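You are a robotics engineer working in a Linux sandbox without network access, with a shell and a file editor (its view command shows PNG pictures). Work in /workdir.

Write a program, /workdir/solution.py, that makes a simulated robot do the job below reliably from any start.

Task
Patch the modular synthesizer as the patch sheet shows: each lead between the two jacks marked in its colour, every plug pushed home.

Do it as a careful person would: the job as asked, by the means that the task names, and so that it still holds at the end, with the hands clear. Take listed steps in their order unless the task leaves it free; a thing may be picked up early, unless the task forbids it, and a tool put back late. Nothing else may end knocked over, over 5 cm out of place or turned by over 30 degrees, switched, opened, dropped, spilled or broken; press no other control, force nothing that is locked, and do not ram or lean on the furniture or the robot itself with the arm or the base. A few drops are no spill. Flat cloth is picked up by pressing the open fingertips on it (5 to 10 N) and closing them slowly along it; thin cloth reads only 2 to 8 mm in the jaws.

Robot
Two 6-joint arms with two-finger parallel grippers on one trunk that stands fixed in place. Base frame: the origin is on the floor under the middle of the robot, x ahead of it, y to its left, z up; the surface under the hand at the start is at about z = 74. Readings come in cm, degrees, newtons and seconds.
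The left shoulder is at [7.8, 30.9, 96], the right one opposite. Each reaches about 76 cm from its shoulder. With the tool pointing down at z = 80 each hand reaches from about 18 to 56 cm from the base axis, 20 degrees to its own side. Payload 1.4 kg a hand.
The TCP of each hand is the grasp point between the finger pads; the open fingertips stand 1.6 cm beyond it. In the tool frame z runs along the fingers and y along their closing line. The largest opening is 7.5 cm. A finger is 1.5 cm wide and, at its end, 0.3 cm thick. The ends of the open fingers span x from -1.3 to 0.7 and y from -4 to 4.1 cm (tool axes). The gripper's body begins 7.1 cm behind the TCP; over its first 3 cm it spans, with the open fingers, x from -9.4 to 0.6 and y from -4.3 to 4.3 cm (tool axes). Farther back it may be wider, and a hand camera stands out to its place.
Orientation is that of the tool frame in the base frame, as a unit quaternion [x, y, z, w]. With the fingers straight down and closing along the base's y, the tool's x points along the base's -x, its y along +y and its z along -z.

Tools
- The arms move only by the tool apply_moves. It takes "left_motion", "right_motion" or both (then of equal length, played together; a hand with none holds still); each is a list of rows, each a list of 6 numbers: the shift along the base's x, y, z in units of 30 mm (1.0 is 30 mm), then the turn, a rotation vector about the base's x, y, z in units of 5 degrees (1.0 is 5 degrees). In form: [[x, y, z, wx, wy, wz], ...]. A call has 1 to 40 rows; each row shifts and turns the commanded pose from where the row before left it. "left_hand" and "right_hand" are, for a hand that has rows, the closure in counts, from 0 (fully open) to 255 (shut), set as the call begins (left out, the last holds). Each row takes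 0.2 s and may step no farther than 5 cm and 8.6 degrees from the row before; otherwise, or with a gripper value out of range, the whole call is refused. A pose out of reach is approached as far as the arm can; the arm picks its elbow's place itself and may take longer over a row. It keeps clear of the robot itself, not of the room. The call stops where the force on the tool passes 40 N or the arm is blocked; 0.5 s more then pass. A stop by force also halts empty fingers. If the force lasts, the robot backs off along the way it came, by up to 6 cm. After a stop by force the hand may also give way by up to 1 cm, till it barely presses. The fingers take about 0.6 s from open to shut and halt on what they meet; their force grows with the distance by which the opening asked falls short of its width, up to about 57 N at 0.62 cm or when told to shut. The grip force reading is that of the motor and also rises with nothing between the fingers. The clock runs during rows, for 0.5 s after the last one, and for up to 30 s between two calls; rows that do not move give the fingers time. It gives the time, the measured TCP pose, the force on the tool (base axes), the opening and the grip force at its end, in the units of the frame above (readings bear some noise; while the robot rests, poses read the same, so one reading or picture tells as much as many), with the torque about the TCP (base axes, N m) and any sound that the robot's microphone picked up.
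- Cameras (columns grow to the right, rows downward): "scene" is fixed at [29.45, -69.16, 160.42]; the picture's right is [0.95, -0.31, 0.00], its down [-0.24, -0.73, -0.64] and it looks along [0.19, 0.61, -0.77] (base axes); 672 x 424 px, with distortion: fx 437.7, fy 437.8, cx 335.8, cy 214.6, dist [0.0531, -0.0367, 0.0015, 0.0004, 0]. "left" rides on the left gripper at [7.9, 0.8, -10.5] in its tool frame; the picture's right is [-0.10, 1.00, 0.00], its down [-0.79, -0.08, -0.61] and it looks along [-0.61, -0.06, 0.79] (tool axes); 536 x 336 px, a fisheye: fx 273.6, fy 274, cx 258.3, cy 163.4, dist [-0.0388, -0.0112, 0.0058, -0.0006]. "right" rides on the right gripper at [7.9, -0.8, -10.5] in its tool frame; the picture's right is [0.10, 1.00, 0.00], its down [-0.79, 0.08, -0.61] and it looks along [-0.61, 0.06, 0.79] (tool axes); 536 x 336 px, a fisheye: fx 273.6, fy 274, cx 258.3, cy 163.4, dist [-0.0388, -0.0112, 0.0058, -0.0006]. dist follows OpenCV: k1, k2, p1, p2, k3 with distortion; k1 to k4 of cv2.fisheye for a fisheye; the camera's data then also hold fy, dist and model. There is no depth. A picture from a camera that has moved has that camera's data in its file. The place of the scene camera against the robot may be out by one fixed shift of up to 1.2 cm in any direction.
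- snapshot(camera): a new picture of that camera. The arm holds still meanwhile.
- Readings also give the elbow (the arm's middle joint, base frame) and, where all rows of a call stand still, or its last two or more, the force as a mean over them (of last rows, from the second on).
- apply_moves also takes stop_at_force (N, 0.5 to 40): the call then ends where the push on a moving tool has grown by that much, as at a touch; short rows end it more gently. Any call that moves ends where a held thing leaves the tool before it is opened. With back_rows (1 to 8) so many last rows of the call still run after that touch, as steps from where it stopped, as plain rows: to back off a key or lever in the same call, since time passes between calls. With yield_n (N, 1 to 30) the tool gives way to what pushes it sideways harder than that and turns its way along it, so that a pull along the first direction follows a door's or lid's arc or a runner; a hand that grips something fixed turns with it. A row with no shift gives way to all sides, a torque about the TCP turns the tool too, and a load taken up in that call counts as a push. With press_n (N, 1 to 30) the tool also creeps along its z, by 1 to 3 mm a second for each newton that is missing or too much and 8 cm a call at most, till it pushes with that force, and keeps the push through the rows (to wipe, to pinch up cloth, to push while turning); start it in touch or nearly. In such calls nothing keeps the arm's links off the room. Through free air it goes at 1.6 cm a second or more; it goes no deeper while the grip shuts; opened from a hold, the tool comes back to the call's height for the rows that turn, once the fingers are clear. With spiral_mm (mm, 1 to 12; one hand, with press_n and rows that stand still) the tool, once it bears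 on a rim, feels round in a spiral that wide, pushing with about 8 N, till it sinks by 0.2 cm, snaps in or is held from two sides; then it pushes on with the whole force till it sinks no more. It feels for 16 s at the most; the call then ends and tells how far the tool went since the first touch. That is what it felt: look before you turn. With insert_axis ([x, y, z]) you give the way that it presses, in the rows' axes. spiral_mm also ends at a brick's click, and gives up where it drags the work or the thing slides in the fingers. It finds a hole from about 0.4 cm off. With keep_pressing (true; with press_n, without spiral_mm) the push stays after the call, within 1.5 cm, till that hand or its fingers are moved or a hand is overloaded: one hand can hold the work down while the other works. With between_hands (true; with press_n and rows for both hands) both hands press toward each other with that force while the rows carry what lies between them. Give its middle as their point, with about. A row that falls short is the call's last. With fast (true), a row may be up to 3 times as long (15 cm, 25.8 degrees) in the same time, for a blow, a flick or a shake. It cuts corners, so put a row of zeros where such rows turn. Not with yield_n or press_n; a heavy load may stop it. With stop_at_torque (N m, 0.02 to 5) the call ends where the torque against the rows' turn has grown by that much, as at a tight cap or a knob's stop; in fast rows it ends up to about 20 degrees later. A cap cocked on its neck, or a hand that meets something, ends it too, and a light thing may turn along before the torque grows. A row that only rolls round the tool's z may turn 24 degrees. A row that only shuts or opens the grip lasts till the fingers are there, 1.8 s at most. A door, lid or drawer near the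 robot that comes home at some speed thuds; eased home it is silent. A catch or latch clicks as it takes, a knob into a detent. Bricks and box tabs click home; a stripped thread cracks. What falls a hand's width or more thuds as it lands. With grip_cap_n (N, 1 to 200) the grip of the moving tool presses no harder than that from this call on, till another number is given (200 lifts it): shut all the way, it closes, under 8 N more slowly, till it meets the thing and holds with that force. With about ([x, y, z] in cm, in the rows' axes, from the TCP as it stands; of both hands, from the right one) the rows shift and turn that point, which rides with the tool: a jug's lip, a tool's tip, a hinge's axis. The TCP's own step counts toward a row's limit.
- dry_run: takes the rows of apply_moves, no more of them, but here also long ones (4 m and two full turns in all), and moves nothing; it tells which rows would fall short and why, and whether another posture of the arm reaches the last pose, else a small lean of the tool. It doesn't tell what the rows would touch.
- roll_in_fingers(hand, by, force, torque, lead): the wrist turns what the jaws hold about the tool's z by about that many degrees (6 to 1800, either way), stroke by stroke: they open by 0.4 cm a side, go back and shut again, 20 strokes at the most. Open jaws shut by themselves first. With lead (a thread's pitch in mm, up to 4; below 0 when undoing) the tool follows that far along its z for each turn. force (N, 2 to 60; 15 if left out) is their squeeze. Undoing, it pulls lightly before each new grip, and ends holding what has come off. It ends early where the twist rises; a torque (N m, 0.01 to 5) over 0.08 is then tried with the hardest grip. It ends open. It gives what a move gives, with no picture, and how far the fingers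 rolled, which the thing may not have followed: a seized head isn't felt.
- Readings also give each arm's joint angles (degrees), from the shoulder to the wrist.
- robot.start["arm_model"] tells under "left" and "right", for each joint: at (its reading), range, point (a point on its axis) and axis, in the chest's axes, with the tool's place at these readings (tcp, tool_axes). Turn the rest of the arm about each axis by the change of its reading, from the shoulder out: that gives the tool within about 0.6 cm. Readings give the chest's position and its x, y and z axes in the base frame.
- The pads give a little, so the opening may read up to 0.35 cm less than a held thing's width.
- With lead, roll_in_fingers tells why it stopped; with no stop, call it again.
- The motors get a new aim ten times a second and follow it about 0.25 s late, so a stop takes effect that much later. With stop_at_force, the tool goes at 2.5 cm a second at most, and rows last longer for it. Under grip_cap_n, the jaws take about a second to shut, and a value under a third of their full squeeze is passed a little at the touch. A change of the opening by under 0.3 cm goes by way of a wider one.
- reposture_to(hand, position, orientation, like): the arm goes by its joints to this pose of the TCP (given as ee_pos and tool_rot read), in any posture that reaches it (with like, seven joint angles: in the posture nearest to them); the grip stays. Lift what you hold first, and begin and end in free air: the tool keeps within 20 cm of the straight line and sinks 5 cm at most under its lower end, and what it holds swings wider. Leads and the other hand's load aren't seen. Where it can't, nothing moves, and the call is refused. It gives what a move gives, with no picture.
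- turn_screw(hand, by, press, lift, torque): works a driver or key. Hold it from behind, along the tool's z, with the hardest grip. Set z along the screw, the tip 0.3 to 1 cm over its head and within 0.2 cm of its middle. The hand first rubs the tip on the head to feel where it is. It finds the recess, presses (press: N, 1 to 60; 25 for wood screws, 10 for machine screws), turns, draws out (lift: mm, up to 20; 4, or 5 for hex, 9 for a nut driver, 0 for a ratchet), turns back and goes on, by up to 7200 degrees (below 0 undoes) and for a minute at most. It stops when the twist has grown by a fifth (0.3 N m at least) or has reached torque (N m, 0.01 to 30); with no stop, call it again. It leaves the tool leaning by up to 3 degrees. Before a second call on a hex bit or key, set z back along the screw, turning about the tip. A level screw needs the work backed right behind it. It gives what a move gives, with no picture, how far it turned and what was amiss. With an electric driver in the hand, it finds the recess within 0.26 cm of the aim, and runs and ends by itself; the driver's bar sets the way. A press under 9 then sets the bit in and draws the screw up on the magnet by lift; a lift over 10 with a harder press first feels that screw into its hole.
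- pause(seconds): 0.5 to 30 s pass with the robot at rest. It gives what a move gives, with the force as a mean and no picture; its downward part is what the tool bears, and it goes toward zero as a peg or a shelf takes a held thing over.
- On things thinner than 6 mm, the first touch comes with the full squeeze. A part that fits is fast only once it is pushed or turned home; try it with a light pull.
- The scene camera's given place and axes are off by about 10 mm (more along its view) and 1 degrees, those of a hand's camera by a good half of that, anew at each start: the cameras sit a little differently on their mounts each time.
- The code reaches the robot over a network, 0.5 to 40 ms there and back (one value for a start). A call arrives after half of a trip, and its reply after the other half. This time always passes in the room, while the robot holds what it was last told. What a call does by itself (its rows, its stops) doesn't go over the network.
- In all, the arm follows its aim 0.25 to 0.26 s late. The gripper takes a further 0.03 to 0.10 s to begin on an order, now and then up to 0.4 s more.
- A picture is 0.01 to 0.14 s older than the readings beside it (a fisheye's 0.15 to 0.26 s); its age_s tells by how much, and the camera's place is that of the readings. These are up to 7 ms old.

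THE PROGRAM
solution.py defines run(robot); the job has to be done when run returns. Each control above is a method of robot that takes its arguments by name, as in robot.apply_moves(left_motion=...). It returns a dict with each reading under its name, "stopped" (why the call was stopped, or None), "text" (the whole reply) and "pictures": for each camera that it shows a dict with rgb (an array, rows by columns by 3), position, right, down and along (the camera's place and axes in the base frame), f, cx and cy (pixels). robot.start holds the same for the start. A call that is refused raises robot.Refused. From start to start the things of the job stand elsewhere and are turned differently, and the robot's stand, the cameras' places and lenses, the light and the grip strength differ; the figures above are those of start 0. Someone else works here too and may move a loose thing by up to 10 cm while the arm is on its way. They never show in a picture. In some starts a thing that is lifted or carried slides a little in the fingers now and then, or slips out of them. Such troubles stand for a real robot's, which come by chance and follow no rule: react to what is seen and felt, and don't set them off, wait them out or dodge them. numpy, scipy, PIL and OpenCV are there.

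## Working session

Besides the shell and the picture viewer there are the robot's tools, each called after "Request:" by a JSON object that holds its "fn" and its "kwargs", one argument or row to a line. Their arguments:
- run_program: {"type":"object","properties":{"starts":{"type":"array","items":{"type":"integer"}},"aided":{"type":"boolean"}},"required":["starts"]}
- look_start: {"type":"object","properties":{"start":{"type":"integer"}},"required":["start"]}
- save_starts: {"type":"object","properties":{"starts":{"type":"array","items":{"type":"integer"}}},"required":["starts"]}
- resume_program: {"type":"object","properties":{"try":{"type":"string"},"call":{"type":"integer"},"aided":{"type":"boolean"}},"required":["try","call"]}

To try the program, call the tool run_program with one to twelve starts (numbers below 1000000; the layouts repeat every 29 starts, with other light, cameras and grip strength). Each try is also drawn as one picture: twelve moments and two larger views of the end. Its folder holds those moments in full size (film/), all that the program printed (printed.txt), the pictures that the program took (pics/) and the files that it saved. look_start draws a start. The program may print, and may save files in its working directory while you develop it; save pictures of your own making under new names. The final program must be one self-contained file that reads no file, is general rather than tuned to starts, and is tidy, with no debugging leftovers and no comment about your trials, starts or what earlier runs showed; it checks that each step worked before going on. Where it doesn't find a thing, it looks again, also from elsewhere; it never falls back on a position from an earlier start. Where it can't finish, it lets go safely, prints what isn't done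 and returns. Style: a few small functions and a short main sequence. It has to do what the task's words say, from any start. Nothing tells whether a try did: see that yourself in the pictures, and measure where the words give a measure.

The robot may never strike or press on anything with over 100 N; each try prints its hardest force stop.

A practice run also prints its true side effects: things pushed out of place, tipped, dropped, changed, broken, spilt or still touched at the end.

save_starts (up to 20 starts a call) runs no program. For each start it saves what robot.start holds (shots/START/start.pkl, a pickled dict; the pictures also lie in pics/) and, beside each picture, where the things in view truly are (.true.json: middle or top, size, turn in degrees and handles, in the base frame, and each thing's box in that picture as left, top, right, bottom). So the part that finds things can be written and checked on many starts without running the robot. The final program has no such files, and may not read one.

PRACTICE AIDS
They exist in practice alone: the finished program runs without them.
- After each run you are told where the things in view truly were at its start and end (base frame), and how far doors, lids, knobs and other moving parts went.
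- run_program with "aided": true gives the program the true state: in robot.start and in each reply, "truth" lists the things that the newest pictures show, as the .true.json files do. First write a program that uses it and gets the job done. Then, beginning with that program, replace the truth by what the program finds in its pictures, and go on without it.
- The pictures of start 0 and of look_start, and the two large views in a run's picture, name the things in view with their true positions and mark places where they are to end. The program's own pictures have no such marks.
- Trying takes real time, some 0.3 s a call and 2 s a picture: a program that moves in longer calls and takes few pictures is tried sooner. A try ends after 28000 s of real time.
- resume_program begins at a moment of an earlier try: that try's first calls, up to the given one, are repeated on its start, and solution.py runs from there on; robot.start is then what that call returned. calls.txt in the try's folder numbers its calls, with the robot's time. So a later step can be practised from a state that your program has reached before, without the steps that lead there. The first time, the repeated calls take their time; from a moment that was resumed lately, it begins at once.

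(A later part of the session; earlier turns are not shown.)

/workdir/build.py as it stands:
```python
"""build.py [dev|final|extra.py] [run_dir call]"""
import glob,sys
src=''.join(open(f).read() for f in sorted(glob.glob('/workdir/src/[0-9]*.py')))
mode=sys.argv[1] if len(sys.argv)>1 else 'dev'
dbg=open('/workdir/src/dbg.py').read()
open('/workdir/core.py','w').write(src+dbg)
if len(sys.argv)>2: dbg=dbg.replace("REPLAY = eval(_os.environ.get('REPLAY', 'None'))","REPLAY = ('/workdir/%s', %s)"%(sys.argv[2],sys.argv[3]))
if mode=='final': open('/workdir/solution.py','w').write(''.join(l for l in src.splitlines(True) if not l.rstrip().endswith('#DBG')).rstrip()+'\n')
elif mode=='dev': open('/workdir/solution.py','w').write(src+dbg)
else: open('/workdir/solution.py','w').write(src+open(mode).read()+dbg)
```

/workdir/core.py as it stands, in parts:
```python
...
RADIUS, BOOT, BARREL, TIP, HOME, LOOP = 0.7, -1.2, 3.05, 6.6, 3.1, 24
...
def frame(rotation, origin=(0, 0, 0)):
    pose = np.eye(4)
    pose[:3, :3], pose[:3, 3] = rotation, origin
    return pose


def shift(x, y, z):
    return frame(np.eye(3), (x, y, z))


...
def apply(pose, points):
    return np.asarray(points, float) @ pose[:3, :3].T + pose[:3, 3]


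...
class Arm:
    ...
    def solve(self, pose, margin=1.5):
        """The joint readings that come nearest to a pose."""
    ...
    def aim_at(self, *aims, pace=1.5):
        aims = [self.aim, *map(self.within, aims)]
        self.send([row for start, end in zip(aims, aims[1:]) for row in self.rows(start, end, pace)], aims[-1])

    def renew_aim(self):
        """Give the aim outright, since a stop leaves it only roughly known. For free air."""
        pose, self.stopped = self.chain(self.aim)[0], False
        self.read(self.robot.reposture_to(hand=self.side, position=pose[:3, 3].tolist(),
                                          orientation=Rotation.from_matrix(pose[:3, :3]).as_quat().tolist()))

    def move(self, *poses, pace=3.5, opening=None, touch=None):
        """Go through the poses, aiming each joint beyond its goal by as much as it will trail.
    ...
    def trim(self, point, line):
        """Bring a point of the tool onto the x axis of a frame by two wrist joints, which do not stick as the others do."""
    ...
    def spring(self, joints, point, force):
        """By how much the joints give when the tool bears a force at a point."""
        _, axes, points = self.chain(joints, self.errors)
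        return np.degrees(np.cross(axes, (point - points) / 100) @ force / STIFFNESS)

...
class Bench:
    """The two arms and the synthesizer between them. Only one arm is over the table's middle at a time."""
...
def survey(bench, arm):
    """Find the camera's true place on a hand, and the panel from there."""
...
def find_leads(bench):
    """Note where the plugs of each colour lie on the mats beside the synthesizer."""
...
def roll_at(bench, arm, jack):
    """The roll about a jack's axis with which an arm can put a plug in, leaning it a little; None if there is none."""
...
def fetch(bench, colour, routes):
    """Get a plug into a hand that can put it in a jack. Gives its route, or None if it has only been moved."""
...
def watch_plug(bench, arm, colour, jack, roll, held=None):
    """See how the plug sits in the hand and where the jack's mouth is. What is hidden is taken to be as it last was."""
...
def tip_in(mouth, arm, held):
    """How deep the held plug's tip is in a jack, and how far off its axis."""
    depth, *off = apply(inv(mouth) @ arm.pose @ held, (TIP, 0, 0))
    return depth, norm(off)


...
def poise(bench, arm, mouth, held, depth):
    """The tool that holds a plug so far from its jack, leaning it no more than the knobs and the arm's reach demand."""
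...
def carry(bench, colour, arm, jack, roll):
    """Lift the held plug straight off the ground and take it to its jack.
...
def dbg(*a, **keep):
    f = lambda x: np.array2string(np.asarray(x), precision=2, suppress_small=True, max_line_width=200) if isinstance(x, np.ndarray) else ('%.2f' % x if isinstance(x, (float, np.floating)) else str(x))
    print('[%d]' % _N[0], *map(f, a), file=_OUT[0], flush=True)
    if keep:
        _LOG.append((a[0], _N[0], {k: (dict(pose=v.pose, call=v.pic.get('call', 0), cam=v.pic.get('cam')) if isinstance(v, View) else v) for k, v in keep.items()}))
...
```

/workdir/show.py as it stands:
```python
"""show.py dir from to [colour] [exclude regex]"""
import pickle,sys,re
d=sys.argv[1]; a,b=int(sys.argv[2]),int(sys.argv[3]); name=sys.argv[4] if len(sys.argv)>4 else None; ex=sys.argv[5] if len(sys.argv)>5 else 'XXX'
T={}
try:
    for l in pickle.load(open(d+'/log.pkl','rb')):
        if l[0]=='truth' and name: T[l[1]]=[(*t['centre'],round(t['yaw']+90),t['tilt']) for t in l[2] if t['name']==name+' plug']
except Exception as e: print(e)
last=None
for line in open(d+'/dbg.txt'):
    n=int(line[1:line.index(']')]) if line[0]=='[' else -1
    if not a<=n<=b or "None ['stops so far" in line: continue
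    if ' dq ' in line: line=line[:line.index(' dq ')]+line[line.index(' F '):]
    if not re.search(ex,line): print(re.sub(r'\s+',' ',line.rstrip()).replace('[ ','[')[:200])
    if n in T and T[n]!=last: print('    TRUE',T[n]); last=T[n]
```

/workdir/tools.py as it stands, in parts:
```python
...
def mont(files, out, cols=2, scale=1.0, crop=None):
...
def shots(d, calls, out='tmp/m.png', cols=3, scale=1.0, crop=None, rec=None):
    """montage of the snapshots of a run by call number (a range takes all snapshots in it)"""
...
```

Request:
{"fn": "run_program", "kwargs": {
  "starts": [97,65,60,64,100,39,75],
  "aided": true
}}

```text
start 97: the program ran to its end; ended at 651 s after 327 calls; force stops 0; side effects: sy blue a is still touched; picture: runs/026_start97/film.png
truly, at the start (base frame, cm): red patch lead middle [40.2, 28.0, 75.2]; red plug middle [54.8, 30.4, 75.6], turned -89.0 degrees; red plug middle [54.9, 26.2, 75.6], turned -89.0 degrees; blue patch lead middle [43.3, -31.8, 75.2]; yellow patch lead middle [40.4, 19.6, 75.2]; yellow plug middle [54.9, 22.0, 75.6], turned -89.0 degrees; yellow plug middle [55.0, 17.8, 75.6], turned -89.0 degrees; green patch lead middle [40.0, 36.4, 75.2]; green plug middle [54.6, 38.8, 75.6], turned -89.0 degrees; green plug middle [54.7, 34.6, 75.6], turned -89.0 degrees; purple patch lead middle [44.0, -48.6, 75.2]; purple plug middle [58.5, -46.0, 75.6], turned -88.0 degrees; purple plug middle [58.6, -50.2, 75.6], turned -88.0 degrees; orange patch lead middle [43.6, -40.2, 75.2]; orange plug middle [58.2, -37.6, 75.6], turned -88.0 degrees; orange plug middle [58.3, -41.8, 75.6], turned -88.0 degrees
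truly, at the end (base frame, cm): red patch lead middle [40.2, 28.0, 75.2]; red plug middle [54.8, 30.4, 75.6], turned -89.0 degrees; red plug middle [54.9, 26.2, 75.6], turned -89.0 degrees; blue patch lead middle [39.5, -17.3, 81.0]; blue plug middle [48.0, -13.6, 87.7], turned -122.0 degrees; blue plug middle [52.5, -30.2, 75.6], turned -128.0 degrees; yellow patch lead middle [40.4, 19.6, 75.2]; yellow plug middle [54.9, 22.0, 75.6], turned -89.0 degrees; yellow plug middle [55.0, 17.8, 75.6], turned -89.0 degrees; green patch lead middle [40.0, 36.4, 75.2]; green plug middle [54.6, 38.8, 75.6], turned -89.0 degrees; green plug middle [54.7, 34.6, 75.6], turned -89.0 degrees; purple patch lead middle [44.0, -48.6, 75.2]; purple plug middle [58.5, -46.0, 75.6], turned -88.0 degrees; purple plug middle [58.6, -50.2, 75.6], turned -88.0 degrees; orange patch lead middle [43.6, -40.2, 75.2]
real time 780 s, cpu 15 s

start 65: the program ran to its end; ended at 574 s after 281 calls; force stops 0; side effects: sy blue a is still touched; picture: runs/026_start65/film.png
truly, at the start (base frame, cm): red patch lead middle [36.5, 54.0, 75.2]; red plug middle [51.1, 56.1, 75.6], turned -90.0 degrees; red plug middle [51.1, 51.9, 75.6], turned -90.0 degrees; blue patch lead middle [35.6, -5.6, 75.2]; blue plug middle [50.2, -3.6, 75.6], turned -90.0 degrees; blue plug middle [50.2, -7.8, 75.6], turned -90.0 degrees; yellow patch lead middle [36.5, 45.6, 75.2]; yellow plug middle [51.1, 47.7, 75.6], turned -90.0 degrees; yellow plug middle [51.1, 43.5, 75.6], turned -90.0 degrees; green patch lead middle [36.5, 62.4, 75.2]; green plug middle [51.1, 64.5, 75.6], turned -90.0 degrees; green plug middle [51.1, 60.3, 75.6], turned -90.0 degrees; purple patch lead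 middle [35.5, -22.4, 75.2]; purple plug middle [50.1, -20.4, 75.6], turned -90.0 degrees; purple plug middle [50.1, -24.6, 75.6], turned -90.0 degrees; orange patch lead middle [35.5, -14.0, 75.2]
truly, at the end (base frame, cm): red patch lead middle [36.5, 54.0, 75.2]; red plug middle [51.1, 56.1, 75.6], turned -90.0 degrees; red plug middle [51.1, 51.9, 75.6], turned -90.0 degrees; blue patch lead middle [38.8, 6.7, 80.9]; blue plug middle [47.8, 14.3, 88.2], turned -68.0 degrees; blue plug middle [50.5, -8.1, 75.6], turned -131.0 degrees; yellow patch lead middle [36.5, 45.6, 75.2]; yellow plug middle [51.1, 47.7, 75.6], turned -90.0 degrees; yellow plug middle [51.1, 43.5, 75.6], turned -90.0 degrees; green patch lead middle [36.5, 62.4, 75.2]; green plug middle [51.1, 64.5, 75.6], turned -90.0 degrees; green plug middle [51.1, 60.3, 75.6], turned -90.0 degrees; purple patch lead middle [35.5, -22.4, 75.2]; purple plug middle [50.1, -20.4, 75.6], turned -90.0 degrees; purple plug middle [50.1, -24.6, 75.6], turned -90.0 degrees; orange patch lead middle [35.5, -14.0, 75.2]
real time 672 s, cpu 13 s

start 60: the program ran to its end; ended at 982 s after 520 calls; force stops 0; side effects: none; picture: runs/026_start60/film.png
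truly, at the start (base frame, cm): red patch lead middle [28.2, 48.4, 75.2]; red plug middle [42.7, 51.1, 75.6], turned -88.0 degrees; red plug middle [42.9, 46.9, 75.6], turned -88.0 degrees; blue patch lead middle [26.8, -12.9, 75.2]; blue plug middle [41.1, -9.3, 75.6], turned -84.0 degrees; blue plug middle [41.5, -13.5, 75.6], turned -84.0 degrees; yellow patch lead middle [28.5, 40.0, 75.2]; yellow plug middle [43.0, 42.7, 75.6], turned -88.0 degrees; yellow plug middle [43.2, 38.5, 75.6], turned -88.0 degrees; green patch lead middle [27.9, 56.8, 75.2]; green plug middle [42.4, 59.5, 75.6], turned -88.0 degrees; green plug middle [42.6, 55.3, 75.6], turned -88.0 degrees; purple patch lead middle [28.4, -29.6, 75.2]; purple plug middle [42.8, -26.1, 75.6], turned -84.0 degrees; purple plug middle [43.2, -30.2, 75.6], turned -84.0 degrees; orange patch lead middle [27.6, -21.3, 75.2]
truly, at the end (base frame, cm): red patch lead middle [22.7, 27.4, 88.7]; red plug middle [34.2, 24.7, 83.4], turned 69.0 degrees; red plug middle [34.4, 30.4, 83.4], turned -95.0 degrees; blue patch lead middle [24.0, 18.1, 88.7]; blue plug middle [33.3, 7.3, 83.4], turned -100.0 degrees; blue plug middle [34.3, 27.5, 83.4], turned 157.0 degrees; yellow patch lead middle [18.9, 18.3, 87.4]; yellow plug middle [29.8, 13.3, 80.7], turned 107.0 degrees; yellow plug middle [30.3, 21.9, 80.7], turned -92.0 degrees; green patch lead middle [20.0, 15.7, 88.5]; green plug middle [28.9, 11.8, 83.4], turned -142.0 degrees; green plug middle [33.7, 16.0, 83.4], turned -94.0 degrees; purple patch lead middle [18.8, 6.4, 88.7]; purple plug middle [29.3, 1.7, 80.7], turned -95.0 degrees; purple plug middle [29.7, 10.3, 80.7], turned 37.0 degrees; orange patch lead middle [21.5, 2.6, 89.1]
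the left arm stopped short
no loose green plug is to be seen
no loose green plug is to be seen
no loose green plug is to be seen
Not patched: green
real time 1463 s, cpu 48 s

start 64: the program ran to its end; ended at 945 s after 483 calls; force stops 0; side effects: none; picture: runs/026_start64/film.png
truly, at the start (base frame, cm): red patch lead middle [26.5, 59.0, 75.2]; red plug middle [41.1, 61.1, 75.6], turned -90.0 degrees; red plug middle [41.1, 56.9, 75.6], turned -90.0 degrees; blue patch lead middle [29.6, -1.7, 75.2]; blue plug middle [44.1, 0.6, 75.6], turned -89.0 degrees; blue plug middle [44.2, -3.6, 75.6], turned -89.0 degrees; yellow patch lead middle [26.5, 50.6, 75.2]; yellow plug middle [41.1, 52.7, 75.6], turned -90.0 degrees; yellow plug middle [41.1, 48.5, 75.6], turned -90.0 degrees; green patch lead middle [26.5, 67.4, 75.2]; green plug middle [41.1, 69.5, 75.6], turned -90.0 degrees; green plug middle [41.1, 65.3, 75.6], turned -90.0 degrees; purple patch lead middle [29.8, -18.5, 75.2]; purple plug middle [44.4, -16.2, 75.6], turned -89.0 degrees; purple plug middle [44.4, -20.4, 75.6], turned -89.0 degrees; orange patch lead middle [29.7, -10.1, 75.2]
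truly, at the end (base frame, cm): red patch lead middle [25.6, 38.1, 88.6]; red plug middle [37.0, 35.4, 83.4], turned 48.0 degrees; red plug middle [37.4, 41.2, 83.4], turned -86.0 degrees; blue patch lead middle [26.8, 28.7, 89.0]; blue plug middle [35.8, 18.1, 83.4], turned -99.0 degrees; blue plug middle [37.2, 38.3, 83.4], turned -146.0 degrees; yellow patch lead middle [21.8, 28.8, 88.0]; yellow plug middle [32.4, 24.1, 80.7], turned 96.0 degrees; yellow plug middle [33.1, 32.7, 80.7], turned -93.0 degrees; green patch lead middle [25.0, 28.2, 89.2]; green plug middle [36.2, 23.8, 83.4], turned 17.0 degrees; green plug middle [36.4, 26.7, 83.4], turned -95.0 degrees; purple patch lead middle [21.0, 17.8, 88.1]; purple plug middle [31.6, 12.5, 80.7], turned -93.0 degrees; purple plug middle [32.2, 21.2, 80.7], turned 66.0 degrees; orange patch lead middle [23.9, 13.7, 89.0]
Every lead is patched and home.
real time 1358 s, cpu 38 s

start 100: the program ran to its end; ended at 1009 s after 535 calls; force stops 0; side effects: none; picture: runs/026_start100/film.png
truly, at the start (base frame, cm): red patch lead middle [32.3, 59.2, 75.2]; red plug middle [46.9, 61.1, 75.6], turned -91.0 degrees; red plug middle [46.8, 56.9, 75.6], turned -91.0 degrees; blue patch lead middle [31.2, -0.3, 75.2]; blue plug middle [45.9, 0.2, 75.6], turned -96.0 degrees; blue plug middle [45.4, -4.0, 75.6], turned -96.0 degrees; yellow patch lead middle [32.1, 50.8, 75.2]; yellow plug middle [46.8, 52.7, 75.6], turned -91.0 degrees; yellow plug middle [46.7, 48.5, 75.6], turned -91.0 degrees; green patch lead middle [32.4, 67.6, 75.2]; green plug middle [47.0, 69.5, 75.6], turned -91.0 degrees; green plug middle [46.9, 65.3, 75.6], turned -91.0 degrees; purple patch lead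 middle [29.4, -17.0, 75.2]; purple plug middle [44.1, -16.5, 75.6], turned -96.0 degrees; purple plug middle [43.7, -20.7, 75.6], turned -96.0 degrees; orange patch lead middle [30.3, -8.7, 75.2]
truly, at the end (base frame, cm): red patch lead middle [28.1, 38.7, 88.4]; red plug middle [39.8, 35.8, 83.4], turned -48.0 degrees; red plug middle [39.8, 41.6, 83.4], turned -90.0 degrees; blue patch lead middle [30.3, 28.6, 87.9]; blue plug middle [40.0, 18.5, 83.4], turned -95.0 degrees; blue plug middle [39.8, 38.7, 83.4], turned -145.0 degrees; yellow patch lead middle [24.9, 28.0, 87.1]; yellow plug middle [36.2, 24.2, 80.7], turned 68.0 degrees; yellow plug middle [36.1, 32.9, 80.7], turned -93.0 degrees; green patch lead middle [28.6, 28.7, 87.6]; green plug middle [39.9, 24.2, 83.4], turned -29.0 degrees; green plug middle [39.9, 27.1, 83.4], turned -89.0 degrees; purple patch lead middle [25.0, 17.9, 87.3]; purple plug middle [36.2, 12.6, 80.7], turned -90.0 degrees; purple plug middle [36.2, 21.3, 80.7], turned 106.0 degrees; orange patch lead middle [28.2, 13.0, 87.9]
the green plug does not find its jack
Every lead is patched and home.
real time 1556 s, cpu 45 s

start 39: the program ran to its end; ended at 658 s after 378 calls; force stops 0; side effects: none; picture: runs/026_start39/film.png
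truly, at the start (base frame, cm): red patch lead middle [40.2, 28.0, 75.2]; red plug middle [54.8, 30.4, 75.6], turned -89.0 degrees; red plug middle [54.9, 26.2, 75.6], turned -89.0 degrees; blue patch lead middle [43.3, -31.8, 75.2]; blue plug middle [57.8, -29.2, 75.6], turned -88.0 degrees; blue plug middle [58.0, -33.4, 75.6], turned -88.0 degrees; yellow patch lead middle [40.4, 19.6, 75.2]; yellow plug middle [54.9, 22.0, 75.6], turned -89.0 degrees; yellow plug middle [55.0, 17.8, 75.6], turned -89.0 degrees; green patch lead middle [40.0, 36.4, 75.2]; green plug middle [54.6, 38.8, 75.6], turned -89.0 degrees; green plug middle [54.7, 34.6, 75.6], turned -89.0 degrees; purple patch lead middle [44.0, -48.6, 75.2]; purple plug middle [58.5, -46.0, 75.6], turned -88.0 degrees; purple plug middle [58.6, -50.2, 75.6], turned -88.0 degrees; orange patch lead middle [43.6, -40.2, 75.2]
truly, at the end (base frame, cm): red patch lead middle [39.1, 6.0, 87.7]; red plug middle [50.8, 4.5, 83.4], turned -7.0 degrees; red plug middle [50.6, 10.2, 83.4], turned -71.0 degrees; blue patch lead middle [41.2, -3.1, 88.3]; blue plug middle [51.4, -12.9, 83.4], turned -115.0 degrees; blue plug middle [50.7, 7.3, 83.4], turned -159.0 degrees; yellow patch lead middle [35.8, -3.4, 85.6]; yellow plug middle [47.4, -7.3, 80.7], turned -31.0 degrees; yellow plug middle [47.1, 1.4, 80.7], turned -86.0 degrees; green patch lead middle [39.3, -5.8, 88.0]; green plug middle [51.2, -7.1, 83.4], turned -41.0 degrees; green plug middle [51.1, -4.2, 83.4], turned -59.0 degrees; purple patch lead middle [36.2, -14.7, 86.0]; purple plug middle [47.8, -18.9, 80.7], turned -103.0 degrees; purple plug middle [47.5, -10.2, 80.7], turned -140.0 degrees; orange patch lead middle [39.9, -19.1,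 87.9]
Every lead is patched and home.
real time 977 s, cpu 39 s

start 75: the program ran to its end; ended at 706 s after 402 calls; force stops 0; side effects: none; picture: runs/026_start75/film.png
truly, at the start (base frame, cm): red patch lead middle [37.7, 48.8, 75.2]; red plug middle [52.3, 51.1, 75.6], turned -89.0 degrees; red plug middle [52.3, 46.9, 75.6], turned -89.0 degrees; blue patch lead middle [34.6, -10.8, 75.2]; blue plug middle [49.2, -8.5, 75.6], turned -89.0 degrees; blue plug middle [49.3, -12.7, 75.6], turned -89.0 degrees; yellow patch lead middle [37.8, 40.4, 75.2]; yellow plug middle [52.4, 42.7, 75.6], turned -89.0 degrees; yellow plug middle [52.4, 38.5, 75.6], turned -89.0 degrees; green patch lead middle [37.6, 57.2, 75.2]; green plug middle [52.2, 59.5, 75.6], turned -89.0 degrees; green plug middle [52.2, 55.3, 75.6], turned -89.0 degrees; purple patch lead middle [34.9, -27.6, 75.2]; purple plug middle [49.4, -25.3, 75.6], turned -89.0 degrees; purple plug middle [49.5, -29.5, 75.6], turned -89.0 degrees; orange patch lead middle [34.8, -19.2, 75.2]
truly, at the end (base frame, cm): red patch lead middle [38.7, 26.0, 88.7]; red plug middle [50.7, 24.7, 83.4], turned -27.0 degrees; red plug middle [50.0, 30.4, 83.4], turned -79.0 degrees; blue patch lead middle [41.7, 16.2, 88.2]; blue plug middle [52.5, 7.4, 83.4], turned -61.0 degrees; blue plug middle [50.3, 27.6, 83.4], turned -69.0 degrees; yellow patch lead middle [36.2, 16.2, 85.7]; yellow plug middle [48.1, 12.8, 80.7], turned -85.0 degrees; yellow plug middle [47.2, 21.4, 80.7], turned -84.0 degrees; green patch lead middle [39.8, 13.6, 89.0]; green plug middle [51.9, 13.1, 83.4], turned -56.0 degrees; green plug middle [51.5, 16.1, 83.4], turned -58.0 degrees; purple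 patch lead middle [37.5, 4.3, 86.0]; purple plug middle [49.3, 1.2, 80.7], turned -103.0 degrees; purple plug middle [48.4, 9.9, 80.7], turned -97.0 degrees; orange patch lead middle [41.4, 0.9, 87.6]
Every lead is patched and home.
real time 1048 s, cpu 38 s
```

```bash
cd /workdir; python3 summ.py runs/026_start{60,64,100,39,75} | cut -c1-250; cat > t52.py <<'EOF'
import sys,re
for d in sys.argv[1:]:
    R={}
    for l in open(d+'/dbg.txt'):
        w=l.split()
        if w[1:3]==['X','start']: m=w[3]; n=0; st=l[l.rindex('['):].strip()
        elif w[1]=='stir': n+=1
        elif w[1:3]==['X','end']:
            e=float(l[l.rindex('[')+1:].split()[0]); R.setdefault(m,[]).append('%d%s'%(n,'' if e>.5 else '!'))
        elif w[1:3]==['X','stopped']: R.setdefault(w[3],[]).append('STOP')
    print(d,R)
EOF
python3 t52.py runs/026_start{97,65}
```

```text
runs/026_start60
    yellow 2 [15] (9,24,h0) L r0 p(0, 0) a0.9 z0.9 p50 T4 d0.1 ~~~~~~~~d-0.0 T4 d0.9 | 20N
    yellow 4 [58] (6,26,h20) L r0 p(0, 0) a1.1 z0.9 p49 T6 d0.1 ~d0.9 | | 16N 20N
    purple 6 twist [121] (12,-41,h4) R r0 p(0, 0) a0.6 z1.0 p49 T2 d1.1 | 16N 20N
    purple 5 [150] (6,-39,h-48) L r0 p(0, 0) a0.1 z1.0 p48 T0 d1.1 | 20N
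    blue 13 twist [202] (9,-24,h4) L r0 p(0, 0) a0.6 z0.9 p49 T0 d1.1 | 20N
    blue 9 [231] (6,-25,h-32) L r0 p(10, 0) a0.6 z1.1 p48 T0 d1.1 | 20N
    orange 15 twist [269] (10,-32,h3) R r0 p(0, 0) a1.2 z0.9 p50 T0 d1.1 | 16N 20N
    orange 14 [295] (8,-33,h-35) L r0 p(0, 0) a0.6 z1.0 p48 T0 d1.0 | 20N
    red 8 twist [341] (8,33,h-0) L r0 p(0, 0) a0.4 z0.9 p49 T0 d1.1 | 20N
    red 10 [366] (7,35,h30) L r0 p(0, 0) a1.1 z0.9 p49 T0 d1.2 | 20N
    green 11 twist [413] (8,41,h-0) L r0 p(0, 0) a0.2 z1.0 p53 T0 d1.1 | 20N
   TROUBLE the left arm stopped short [440] (-1,28,h62) L r0 p(20, -30) a1.0 z1.8 p48 s0.5 T0 s0.5 s0.4 ~~~!!apply_moves stopped in row 10 (left hand): the held thing left the tool; the commanded pose is now the measure
   TROUBLE no loose green plug is to be seen 
   TROUBLE no loose green plug is to be seen 
   TROUBLE no loose green plug is to be seen 
runs/026_start64
    yellow 2 [15] (4,23,h2) L r0 p(-5, 0) a0.6 z1.0 p49 T2 d-0.1 ~~~~~~~~d0.9 | 20N
    yellow 4 [49] (4,27,h28) L r0 p(0, 0) a1.1 z0.9 p50 T6 d0.7 ~~~~~~~~d1.1 | 24N
    purple 6 twist [109] (12,-41,h3) L r0 p(0, 0) a0.6 z1.0 p48 T4 d0.1 ~d1.0 | 20N
    purple 5 [140] (4,-39,h-43) L r0 p(0, 0) share0.72 a-0.1 z1.0 p48 T0 d1.1 | 20N
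    blue 13 twist [191] (10,-24,h3) L r0 p(0, 0) a0.6 z1.0 p49 T0 d1.0 | 20N
    blue 9 [218] (3,-23,h-34) L r0 p(0, 30) a0.3 z0.9 p49 T0 d1.0 | 20N
    red 8 [245] (3,32,h2) L r0 p(0, 0) a0.6 z1.0 p49 T0 d1.1 | 20N
    red 10 [272] (4,36,h43) L r0 p(0, 0) a0.8 z1.0 p49 T0 d1.0 | 20N
    orange 15 twist [316] (11,-33,h2) L r0 p(0, 0) a0.6 z0.9 p50 T0 d1.1 | 20N
    orange 14 [348] (5,-32,h-34) L r0 p(0, 0) a0.9 z1.0 p49 T0 d1.0 | 20N
    green 11 twist [394] (2,40,h2) L r0 p(0, 0) a0.5 z0.9 p49 T0 d1.1 | 20N
    green 12 [419] (-1,36,h65) L r0 p(-15, 0) RELAY left margin [433] (-3,31,h68) L r0 p(5, -15) a0.6 z1.0 p49 T0 d0.3 ~d1.0 | 24N
runs/026_start100
    yellow 2 [15] (8,23,h-0) L r0 p(-10, 0) a0.7 z1.1 p49 T4 d0.8 | 24N
    yellow 4 [43] (8,26,h24) L r0 p(0, 0) a0.8 z1.0 p49 T4 d0.9 | 24N
    purple 6 twist [90] (4,-42,h-6) L r0 p(0, 0) a0.2 z1.0 p48 T2 d1.1 | 20N
    purple 5 [118] (-1,-38,h-47) L r0 p(0, 0) a0.1 z0.9 p48 T0 d1.2 | 20N
    blue 13 twist [166] (6,-25,h-4) L r0 p(0, 0) a0.7 z1.0 p49 T0 d1.1 | 20N
    blue 9 [196] (2,-26,h-34) L r0 p(0, 15) a1.0 z1.0 p48 T2 d0.9 | 24N
    red 8 [225] (8,31,h-0) L r0 p(0, 0) a0.3 z1.0 p48 T0 d1.0 | 20N
    red 10 [255] (4,31,h33) L r0 p(0, 0) a0.8 z0.9 p49 T0 d1.0 | 20N
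    orange 15 [285] (5,-34,h-5) L r0 p(0, 0) a0.7 z1.0 p49 T0 d1.0 | 20N
    orange 14 [314] (3,-35,h-44) L r0 p(0, 0) a0.6 z1.0 p48 T0 d0.9 | 20N
    green 11 [345] (8,40,h-1) L r0 p(0, 0) a0.1 z0.9 p48 T0 d-0.0 ~~d0.9 | 16N 20N
   TROUBLE the green plug does not find its jack [377] (1,30,h60) L r0 p(0, -15) a-0.3 z0.6 p54 T0 s0.4 s0.4 d0.4 ~~~~~~~~s0.5 s0.4 T0 s0.5 d0.2 ~~~~~~~~s0.5 s0.5 T0 s0.5 d0.4 ~~~~~~~~s0.4 s0.4
    green 12 [447] (-3,35,h54) L r0 p(0, 0) RELAY left margin [463] (-3,35,h57) L r0 p(-5, 0) RELAY left margin [477] (-3,35,h63) L r0 p(-10, 0) RELAY left margin [491] (-3,35,h62) L r0 p(-10, 0) RELAY left margin [505] (-5,30,h64) L r0 p(10, -15) a0
runs/026_start39
    yellow 2 [15] (5,23,h-2) L r-15 p(-5, 0) a0.6 z1.0 p49 T4 d0.9 | 16N 20N
    yellow 4 [43] (6,28,h27) L r-30 p(0, 0) a0.5 z0.9 p49 T2 d0.9 | 16N 20N
    purple 6 [71] (6,-41,h-1) R r5 p(0, 0) a0.2 z1.0 p49 T2 d1.1 | 20N
    purple 5 [99] (1,-37,h-41) R r15 p(0, 0) a0.3 z1.3 p48 T2 d1.1 | 20N
    blue 13 [127] (6,-24,h0) R r35 p(0, 0) a0.3 z0.9 p48 T2 d-0.0 ~~~~~~~~d1.0 | 20N
    blue 9 [164] (1,-23,h-36) R r45 p(0, 30) a0.1 z1.0 p49 T0 d1.1 | 16N 20N
    red 8 [195] (5,32,h-1) L r-20 p(0, 0) a1.1 z0.9 p49 T0 d1.0 | 16N 20N
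    red 10 [223] (4,34,h41) L r-25 p(0, 0) a0.6 z1.0 p48 T4 d-0.1 ~d0.9 | 20N
    orange 15 [252] (6,-32,h-0) R r35 p(0, 0) a0.4 z0.9 p49 T0 d1.0 | 16N 20N
    orange 14 [280] (2,-32,h-49) R r35 p(0, 0) a0.6 z0.9 p48 T4 d0.7 | 20N
    green 11 [311] (6,40,h-1) L r-40 p(0, 0) a0.6 z1.0 p49 T4 d0.1 ~d1.1 | 20N
    green 12 [343] (-3,27,h66) L r-40 p(-5, -30) a-1.1 z1.3 p49 T0 d1.5 d2.1 | 24N
runs/026_start75
    yellow 2 [15] (4,24,h2) L r0 p(0, 0) a0.5 z0.9 p49 T2 d1.0 | 20N
    yellow 4 [41] (5,27,h38) L r-10 p(0, 0) a0.7 z0.9 p49 T4 d0.9 | 24N
    purple 6 [71] (-6,-39,h3) R r30 p(0, 0) a1.1 z1.0 p49 T6 s0.6 s0.6 d0.1 ~~~~~~~~d0.7 | | 16N 20N
    purple 5 [119] (-6,-38,h-49) R r40 p(0, 0) a-0.7 z1.0 p48 T0 NOPANEL d0.6 ~d2.1 | 20N
    blue 13 [148] (-4,-23,h4) L r-30 p(0, 0) a0.3 z1.0 p48 T2 d1.0 | 20N
    blue 9 [180] (-3,-25,h-39) L r-10 p(0, 15) a-0.0 z1.1 p49 T0 d1.9 d2.2 | | 16N 20N
    orange 15 [222] (-5,-31,h3) R r45 p(0, 0) a1.0 z1.0 p50 T0 d0.9 | 16N 20N
    orange 14 [252] (-3,-34,h-56) L r-35 p(0, 0) a0.8 z1.2 p48 T4 d0.8 | 20N
    red 8 [279] (4,33,h2) L r-5 p(0, 0) a-0.0 z0.9 p48 T0 d0.8 | 20N
    red 10 [308] (6,35,h47) L r-10 p(0, 0) a0.5 z0.9 p49 T0 d1.1 | 16N 20N
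    green 11 [336] (5,41,h3) L r-25 p(0, 0) a0.4 z0.9 p48 T4 d0.2 ~d0.9 | 24N
    green 12 [369] (-3,28,h71) L r-25 p(0, -30) a-0.5 z1.1 p48 T0 d1.3 | 20N
runs/026_start97 {'A': ['8!', '0', '8!', '8!', '0', '8!', '8!', '8!', '8!'], 'B': ['8!', '0', '8!', '2', '0', '7', '0', '1!', '8!'], 'C': ['8!', '2', '8!', '4', '0', '8!', '3', '1!', '8!']}
runs/026_start65 {'A': ['0', '8!', '7', '4', '8', '0', '0', '8', '8'], 'B': ['0', '8!', '4', '3', '8!', '3', '7', '8', '8!'], 'C': ['1', '2', '4', '0', '4', '1', '3', '1', '8!']}
```

```bash
cd /workdir && python3 - <<'EOF'
from tools import *
import pickle
ims=[]
for d,calls in (('60',(442,444,449,451)),('100',(379,381,386,388)),('39',(345,347,352,354)),('75',(371,373,378,380))):
    shots('runs/026_start'+d,calls,cols=4,crop=(148,20,388,240),scale=1.4); ims.append(cv2.imread('tmp/m.png'))
mont(ims,'tmp/m.png',1)
EOF
python3 show.py runs/026_start100 377 388 green 'errors|marks|spot|trim' | cut -c1-170;  python3 show.py runs/026_start39 343 354 green 'errors|marks|spot|trim' | cut -c1-170
```

```text
    TRUE [(38.3, 57.4, 75.7, 60, 88), (39.9, 27.1, 83.4, 0, 35)]
[377] lookout green left 1
[377] plan [0.65 29.52 75.6 ] 60.17 [(270, 'left', 12, 0, (0, -15))]
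[378] move left 12 [30.85 52.35 85.25] err [-0.29 -0.67 -0.35] [-0.89 0.68 -0.36] F [0.2 0.8 3.1] w 3.67
[379] plug 0.90 [36.66 55.44 75.68] [-0.01 1. 0. ] 59.90
[380] move left 6 [34.5 54.35 80.93] err [-0.39 -0.36 -0.25] [-0.48 0.66 -0.18] F [-0.8 0.7 3.8] w 3.67
[381] plug 0.92 [36.47 55.51 75.74] [-0.03 1.97 0. ] 59.32
[382] move left 9 [36.05 55.59 76.76] err [-0.09 -0.04 0.22] [0.42 -0.13 0.03] F [-1.1 0.7 4.7] w 3.67
    TRUE [(38.3, 57.4, 75.7, 59, 88), (39.9, 27.1, 83.4, 0, 35)]
[383] move left 3 [36.3 55.89 76.73] err [0.16 0.25 0.5 ] [0.71 -0.94 0.21] F [-2.7 -2. 4.9] w 1.79
    TRUE [(38.5, 57.5, 75.7, 57, 82), (39.9, 27.1, 83.4, 0, 35)]
[384] poise 0
    TRUE [(38.9, 57.4, 75.7, 45, 82), (39.9, 27.1, 83.4, 0, 35)]
[385] move left 35 [35.11 24.2 92. ] err [0.21 -0.19 -0.21] [-0.2 -0.23 -0.29] F [0.6 -0.7 2.2] w 1.31
    TRUE [(36.1, 23.9, 89.4, 11, 27), (39.9, 27.1, 83.4, 0, 35)]
[386] held 0.62 True 1.31 [-0.28 0.04 0.58] [53.66 0.33] tip [-3.82 -0.28 0.05]
[386] try 0
[387] move left 3 [36.41 24.36 89.4 ] err [0.15 -0.1 -0.02] [-0.1 -0.09 -0.19] F [6.7 -1.3 -0.5] w 1.31
    TRUE [(37.4, 24.0, 86.8, 11, 32), (39.9, 27.1, 83.4, 0, 35)]
[388] held 0.40 True 1.31 [-0.08 0.13 0.78] [48.31 0.16] tip [-1.04 -0.33 0.34]
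    TRUE [(45.0, 23.2, 75.6, 69, 90), (51.1, -4.3, 83.4, 30, 36)]
[343] lookout green left 1
[343] plan [-2.92 26.89 75.61] 65.61 [(320, 'left', 12, -40, (-5, -30))]
[344] move left 10 [37.12 20.31 84.84] err [-0.08 0.13 -0.2 ] [0.17 0.53 -0.09] F [1.2 1.9 3.6] w 4.28
[345] plug 0.84 [44.82 19.2 75.49] [-0.05 1.64 0. ] 62.50
[346] move left 6 [41.96 19.67 80.58] err [-0.16 0.04 -0.21] [0.29 0.43 -0.27] F [-3.9 4.4 2.3] w 4.28
[347] plug 0.92 [44.36 19.39 75.74] [-0.03 1.19 0. ] 63.75
[348] move left 10 [44.15 19.57 76.91] err [0.43 -0.22 0.37] [-0.24 -1.15 0.24] F [-4.2 3.8 5. ] w 4.28
[349] move left 3 [44.3 19.76 76.76] err [0.58 -0.04 0.51] [-0.23 -1.69 0.28] F [-0.5 -1.2 6.1] w 1.79
    TRUE [(46.2, 22.8, 75.6, 52, 89), (51.1, -4.3, 83.4, 30, 36)]
[350] poise 0
    TRUE [(46.7, 22.6, 75.6, 38, 90), (51.1, -4.3, 83.4, 30, 36)]
[351] move left 32 [45.23 -8.41 91.91] err [0.1 -0.07 -0.17] [0.4 0.06 0.11] F [3. -2.5 2.8] w 1.25
    TRUE [(46.9, -7.4, 89.0, 73, 32), (51.1, -4.3, 83.4, 30, 36)]
[352] held 0.77 True 1.25 [-1.14 0.04 1.28] [48.52 -0.29] tip [-3.22 -0.01 -0.25]
[352] try 0
[353] move left 3 [46.84 -8.23 90.34] err [0.21 -0.03 0.05] [0. -0.61 0.09] F [-3. 1.2 -0.3] w 1.25
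    TRUE [(48.5, -7.2, 87.3, 74, 33), (51.1, -4.3, 83.4, 30, 36)]
[354] held 0.75 True 1.25 [-1.03 0.03 1.26] [48.44 0.09] tip [-0.8 0.08 0.07]
```

View /workdir/tmp/m.png

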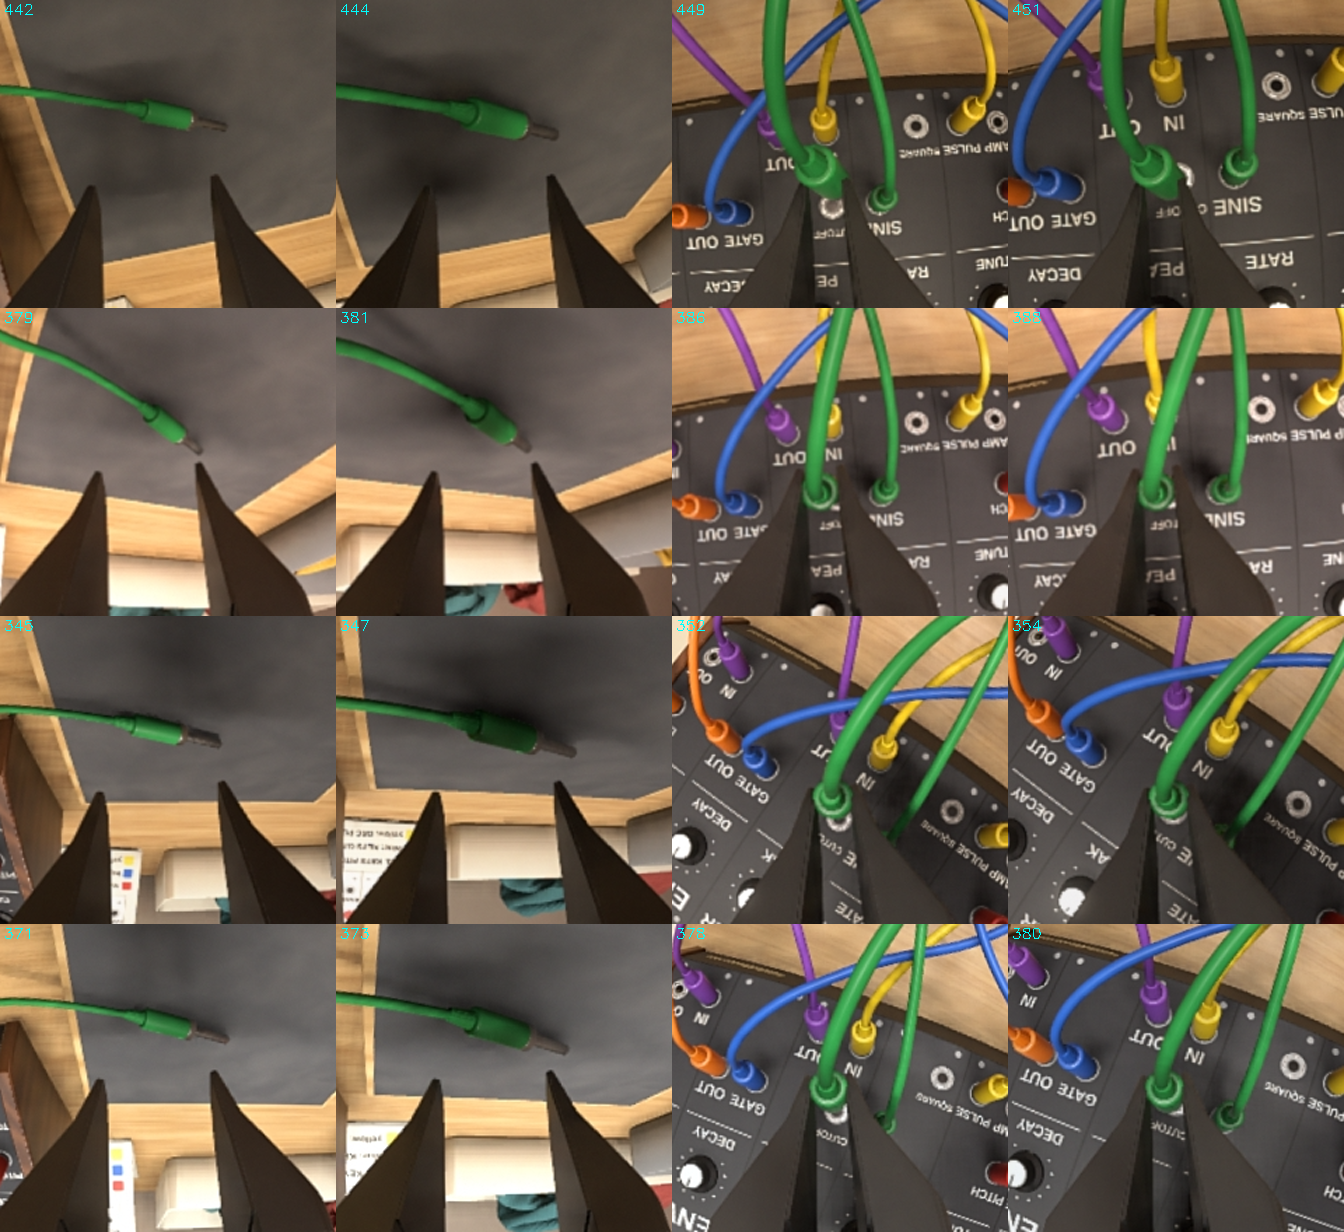

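```bash
cd /workdir && grep -E "X (start|end)|stir|held" runs/026_start97/dbg.txt | sed 's/  */ /g; s/\[ /[/g' | awk '/stir/{n=split($0,a,"["); s=s" ["a[n]; next} {if(s!=""){print "   "s; s=""} if($2=="held") print "held",$3,$(NF-2),$(NF-1),$NF; else if($3=="start") print}' | sed 's/0\././g' | cut -c1-200 | head -64
```

```text
held .90 -.56 .1 ]
held .85 [-.92 -.14 .15]
[31] X start A [.3 . ] [.13 .3 .23]
    [.04 .43 .09] [.03 .42 .02] [-.01 .48 .03] [.03 .44 .01] [.01 .48 -.12] [-.04 .53 -.11] [-.03 1.15 -.76] [-.06 .94 -1.32]
[47] X start B [.3 . ] [.12 .38 .08]
    [.14 .24 .15] [.15 .17 .14] [.17 -.03 -.07] [.16 -.24 -.17] [.15 -.19 -.12] [.18 -.21 -.2 ] [.18 -.17 -.21] [.19 -.15 -.19]
[60] X start C [.3 . ] [.07 .49 .36]
    [.14 .07 .21] [.16 -.26 -.57] [.19 -.21 -.59] [.19 -.26 -.32] [.22 -.23 -.29] [.2 -.14 -.19] [.19 -.1 -.14] [.2 .15 .22]
held .95 [-.98 .03 .29]
[75] X start A [-.22 .2 ] [.97 -.06 .06]
[81] X start B [-.22 .2 ] [1.03 -.04 .11]
[87] X start C [-.22 .2 ] [.06 .09 .5 ]
    [.04 .1 .32] [.98 -.04 -.27]
held .96 [-1.01 -.27 .19]
[98] X start A [.03 -.3 ] [-.04 .04 -.37]
    [-.09 .16 -.53] [-.08 .18 -.56] [-.14 .21 -.57] [-.15 .3 -.52] [-.14 .32 -.55] [-.1 .64 -.81] [-.15 .87 -.45] [-.17 1.23 -1.21]
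[111] X start B [.03 -.3 ] [-. -.09 .04]
    [-.01 -.08 .04] [-.02 -.03 -.03] [-.05 .07 -.04] [.02 -.05 .02] [.02 -.05 .02] [-.03 -. .03] [. .02 -.08] [.02 -.01 -.06]
[122] X start C [.03 -.3 ] [-.03 .31 -.42]
    [.06 .02 -.08] [.08 -.03 -.06] [.1 -.02 -.1 ] [.1 -.04 -.06] [.12 -.04 .02] [.08 -.04 -.02] [.08 .01 .03] [.14 -.09 .04]
held .90 [-.83 .55 .48]
[138] X start A [.18 .24] [.05 .4 .65]
    [-.05 .55 .55] [-.05 .57 .4 ] [-.07 .62 .34] [-.09 .65 .32] [-.09 .77 .04] [-.06 .67 -.15] [-.08 .7 -.17] [-.1 1.4 -.99]
[154] X start B [.18 .24] [.01 .23 .01]
    [.03 .03 .1 ] [.91 -.19 .13]
[160] X start C [.18 .24] [.02 .59 .57]
    [.1 .14 .15] [.1 .08 .03] [.14 -.26 -.15] [1.03 -.23 .04]
held .90 -.33 .1 ]
[172] X start A [-.3 -.05] [.79 -.19 .18]
[180] X start B [-.3 -.05] [.78 -.25 .26]
[188] X start C [-.3 -.05] [.75 -.18 .21]
held .96 [-.84 .26 -.17]
[192] X start A [.25 -.16] [.04 .16 .06]
    [-.1 .37 -.18] [-.09 .45 -.15] [-.08 .4 -.25] [-.09 .43 -.27] [-.09 .43 -.27] [-.11 1.05 -.39] [-.13 1.32 -.96] [-.1 1.07 -1.11]
[204] X start B [.25 -.16] [.02 .24 -.26]
    [.02 .09 -.17] [.02 .13 -.05] [.06 .02 -.05] [.06 . -.12] [.07 .05 .01] [.05 .03 -.02] [.89 -.37 .39]
[216] X start C [.25 -.16] [-.03 .36 .03]
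    [.04 .2 .15] [.06 .13 .02] [.1 -.12 -.13] [.06 -.11 -.02] [.05 -.13 -.09] [.1 -.13 -.09] [.12 -.11 -.13] [.09 -.04 -.1 ]
held .83 [-.96 -.01 .06]
[232] X start A [-.08 .29] [.1 .05 .38]
    [-.01 .24 .16] [.03 .23 .09] [. .31 .13] [-.01 .3 .12] [-.03 .33 .1 ] [-.03 .61 -.11] [-.04 1.65 -.31] [-.04 1.34 -.83]
[245] X start B [-.08 .29] [.97 .02 -.15]
[253] X start C [-.08 .29] [.06 -.68 .08]
    [.05 .1 .31] [.07 .12 .22] [.93 .09 -.34]
held .81 [-1.73 -.24 -.18]
[261] X start A [-.14 -.27] [-.5 -.03 -.4 ]
    [-.54 .07 -.43] [-.57 .15 -.51] [.31 .15 -.09] [.31 .15 -.09] [.41 .16 -.12] [.4 .15 -.18] [.4 .15 -.18] [.38 .25 -.2 ]
[277] X start B [-.14 -.27] [-.41 -.52 -.28]
    [.35 -.04 .05]
[282] X start C [-.14 -.27] [-.4 .05 -.17]
    [.47 -.22 .17]
held .95 [-.38 .09 .33]
[292] X start A [.28 .1 ] [.14 .4 .55]
    [.04 .61 .25] [. .58 .3 ] [.06 .52 .07] [.04 .59 .1 ] [-.02 .5 -.45] [-.02 .7 -.54] [-.04 1.49 -.86] [-.03 1.52 -1.3 ]
[305] X start B [.28 .1 ] [.14 .79 .3 ]
    [.16 .53 .23] [.16 -.14 -.26] [.21 -.17 -.25] [.16 -.17 -.25] [.19 -.14 -.22] [.2 -.2 -.16] [.16 -.08 -.14] [.2 -.15 -.11]
[318] X start C [.28 .1 ] [.11 .5 .57]
    [.18 .18 .13] [.22 -.04 -.03] [.2 .02 -.1 ] [.2 .02 -.1 ] [.22 -.04 -.03] [.24 -.06 -.06] [.22 -.04 -.03] [.27 -.08 -.09]
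```

```bash
cd /workdir && cat > x9.py <<'EOF'

def sweep(arm, mouth, held, axial, deep, star):
    row = np.cross(mouth[:3, 0], (0, 0, 1)); row /= norm(row)
    flat = frame(np.c_[mouth[:3, 0], row, np.cross(mouth[:3, 0], row)], mouth[:3, 3])
    tip = lambda: apply(inv(flat) @ arm.pose @ held, (TIP, 0, 0))
    goal, lean, rim = arm.solve(shift(*flat[:3, :3] @ ((deep, 0, 0) - tip())) @ arm.pose), np.array([axial, 0., 0]), tip()[0]
    for k, (force, line) in enumerate(zip((3.5, 4.5, 5.5, 5.5, 6, 6, 6, 6), (0, 0, -0.25, 0.25, -0.5, 0.5, -0.5, 0.5))):
        lean += (0.2, 0, np.clip(3 * (line * (not star) - tip()[2]), -1.5, 1.5))
        angles = np.radians(np.repeat([0, 60, 120], 2) + 30 * k + [0, 180] * 3 if star else np.arange(6) * 180 + 180 * k)
        stir = [lean + (0, force * np.cos(angle), force * np.sin(angle)) for angle in angles] + [lean] * star
        arm.aim_at(*(goal + arm.bias + arm.spring(goal, mouth[:3, 3], flat[:3, :3] @ push) for push in stir), pace=2)
        dbg("stir", force, lean, tip())
        if tip()[0] > min(rim + 0.5, 0.8):
            return

def run(robot):
    bench = Bench(robot)
    survey(bench, bench.left); survey(bench, bench.right); find_leads(bench)
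    colour = "blue"
    routes = [(arm, 13, roll_at(bench, arm, 13)) for arm in bench.arms]
    arm, jack, roll = fetch(bench, colour, [r for r in routes if r[2] is not None])
    carry(bench, colour, arm, jack, roll)
    held, mouth = watch_plug(bench, arm, colour, jack, roll)
    for trial, method in product(range(8), "DEF"):
        probe = 0.35 * np.cos(trial * 2.4), 0.35 * np.sin(trial * 2.4)
        try:
            arm.move(shift(*mouth[:3, 1:3] @ probe) @ poise(bench, arm, mouth, held, -1), pace=1.5)
            held, mouth = watch_plug(bench, arm, colour, jack, roll, held)
            fake = mouth @ shift(0, *probe)
            arm.trim(apply(held, (TIP, 0, 0)), fake)
            arm.move(shift(*(1.5 - tip_in(mouth, arm, held)[0]) * mouth[:3, 0]) @ arm.pose, touch=0.8)
            dbg("X start", method, np.array(probe), apply(inv(mouth) @ arm.pose @ held, (TIP, 0, 0)))
            if tip_in(mouth, arm, held)[0] < 0.5:
                sweep(arm, fake, held, *dict(D=(4, 0.8, False), E=(4, 0.8, True), F=(2, 0.8, False))[method])
            dbg("X end", method, apply(inv(mouth) @ arm.pose @ held, (TIP, 0, 0)))
            arm.move(shift(*(-3.5 - tip_in(mouth, arm, held)[0]) * mouth[:3, 0]) @ arm.pose, touch=1.5)
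        except Stopped as e:
            dbg("X stopped", method); arm.move(shift(*-4 * mouth[:3, 0]) @ arm.pose, touch=1.5); arm.renew_aim()
EOF
python3 build.py x9.py
```

```text
(no output)
```

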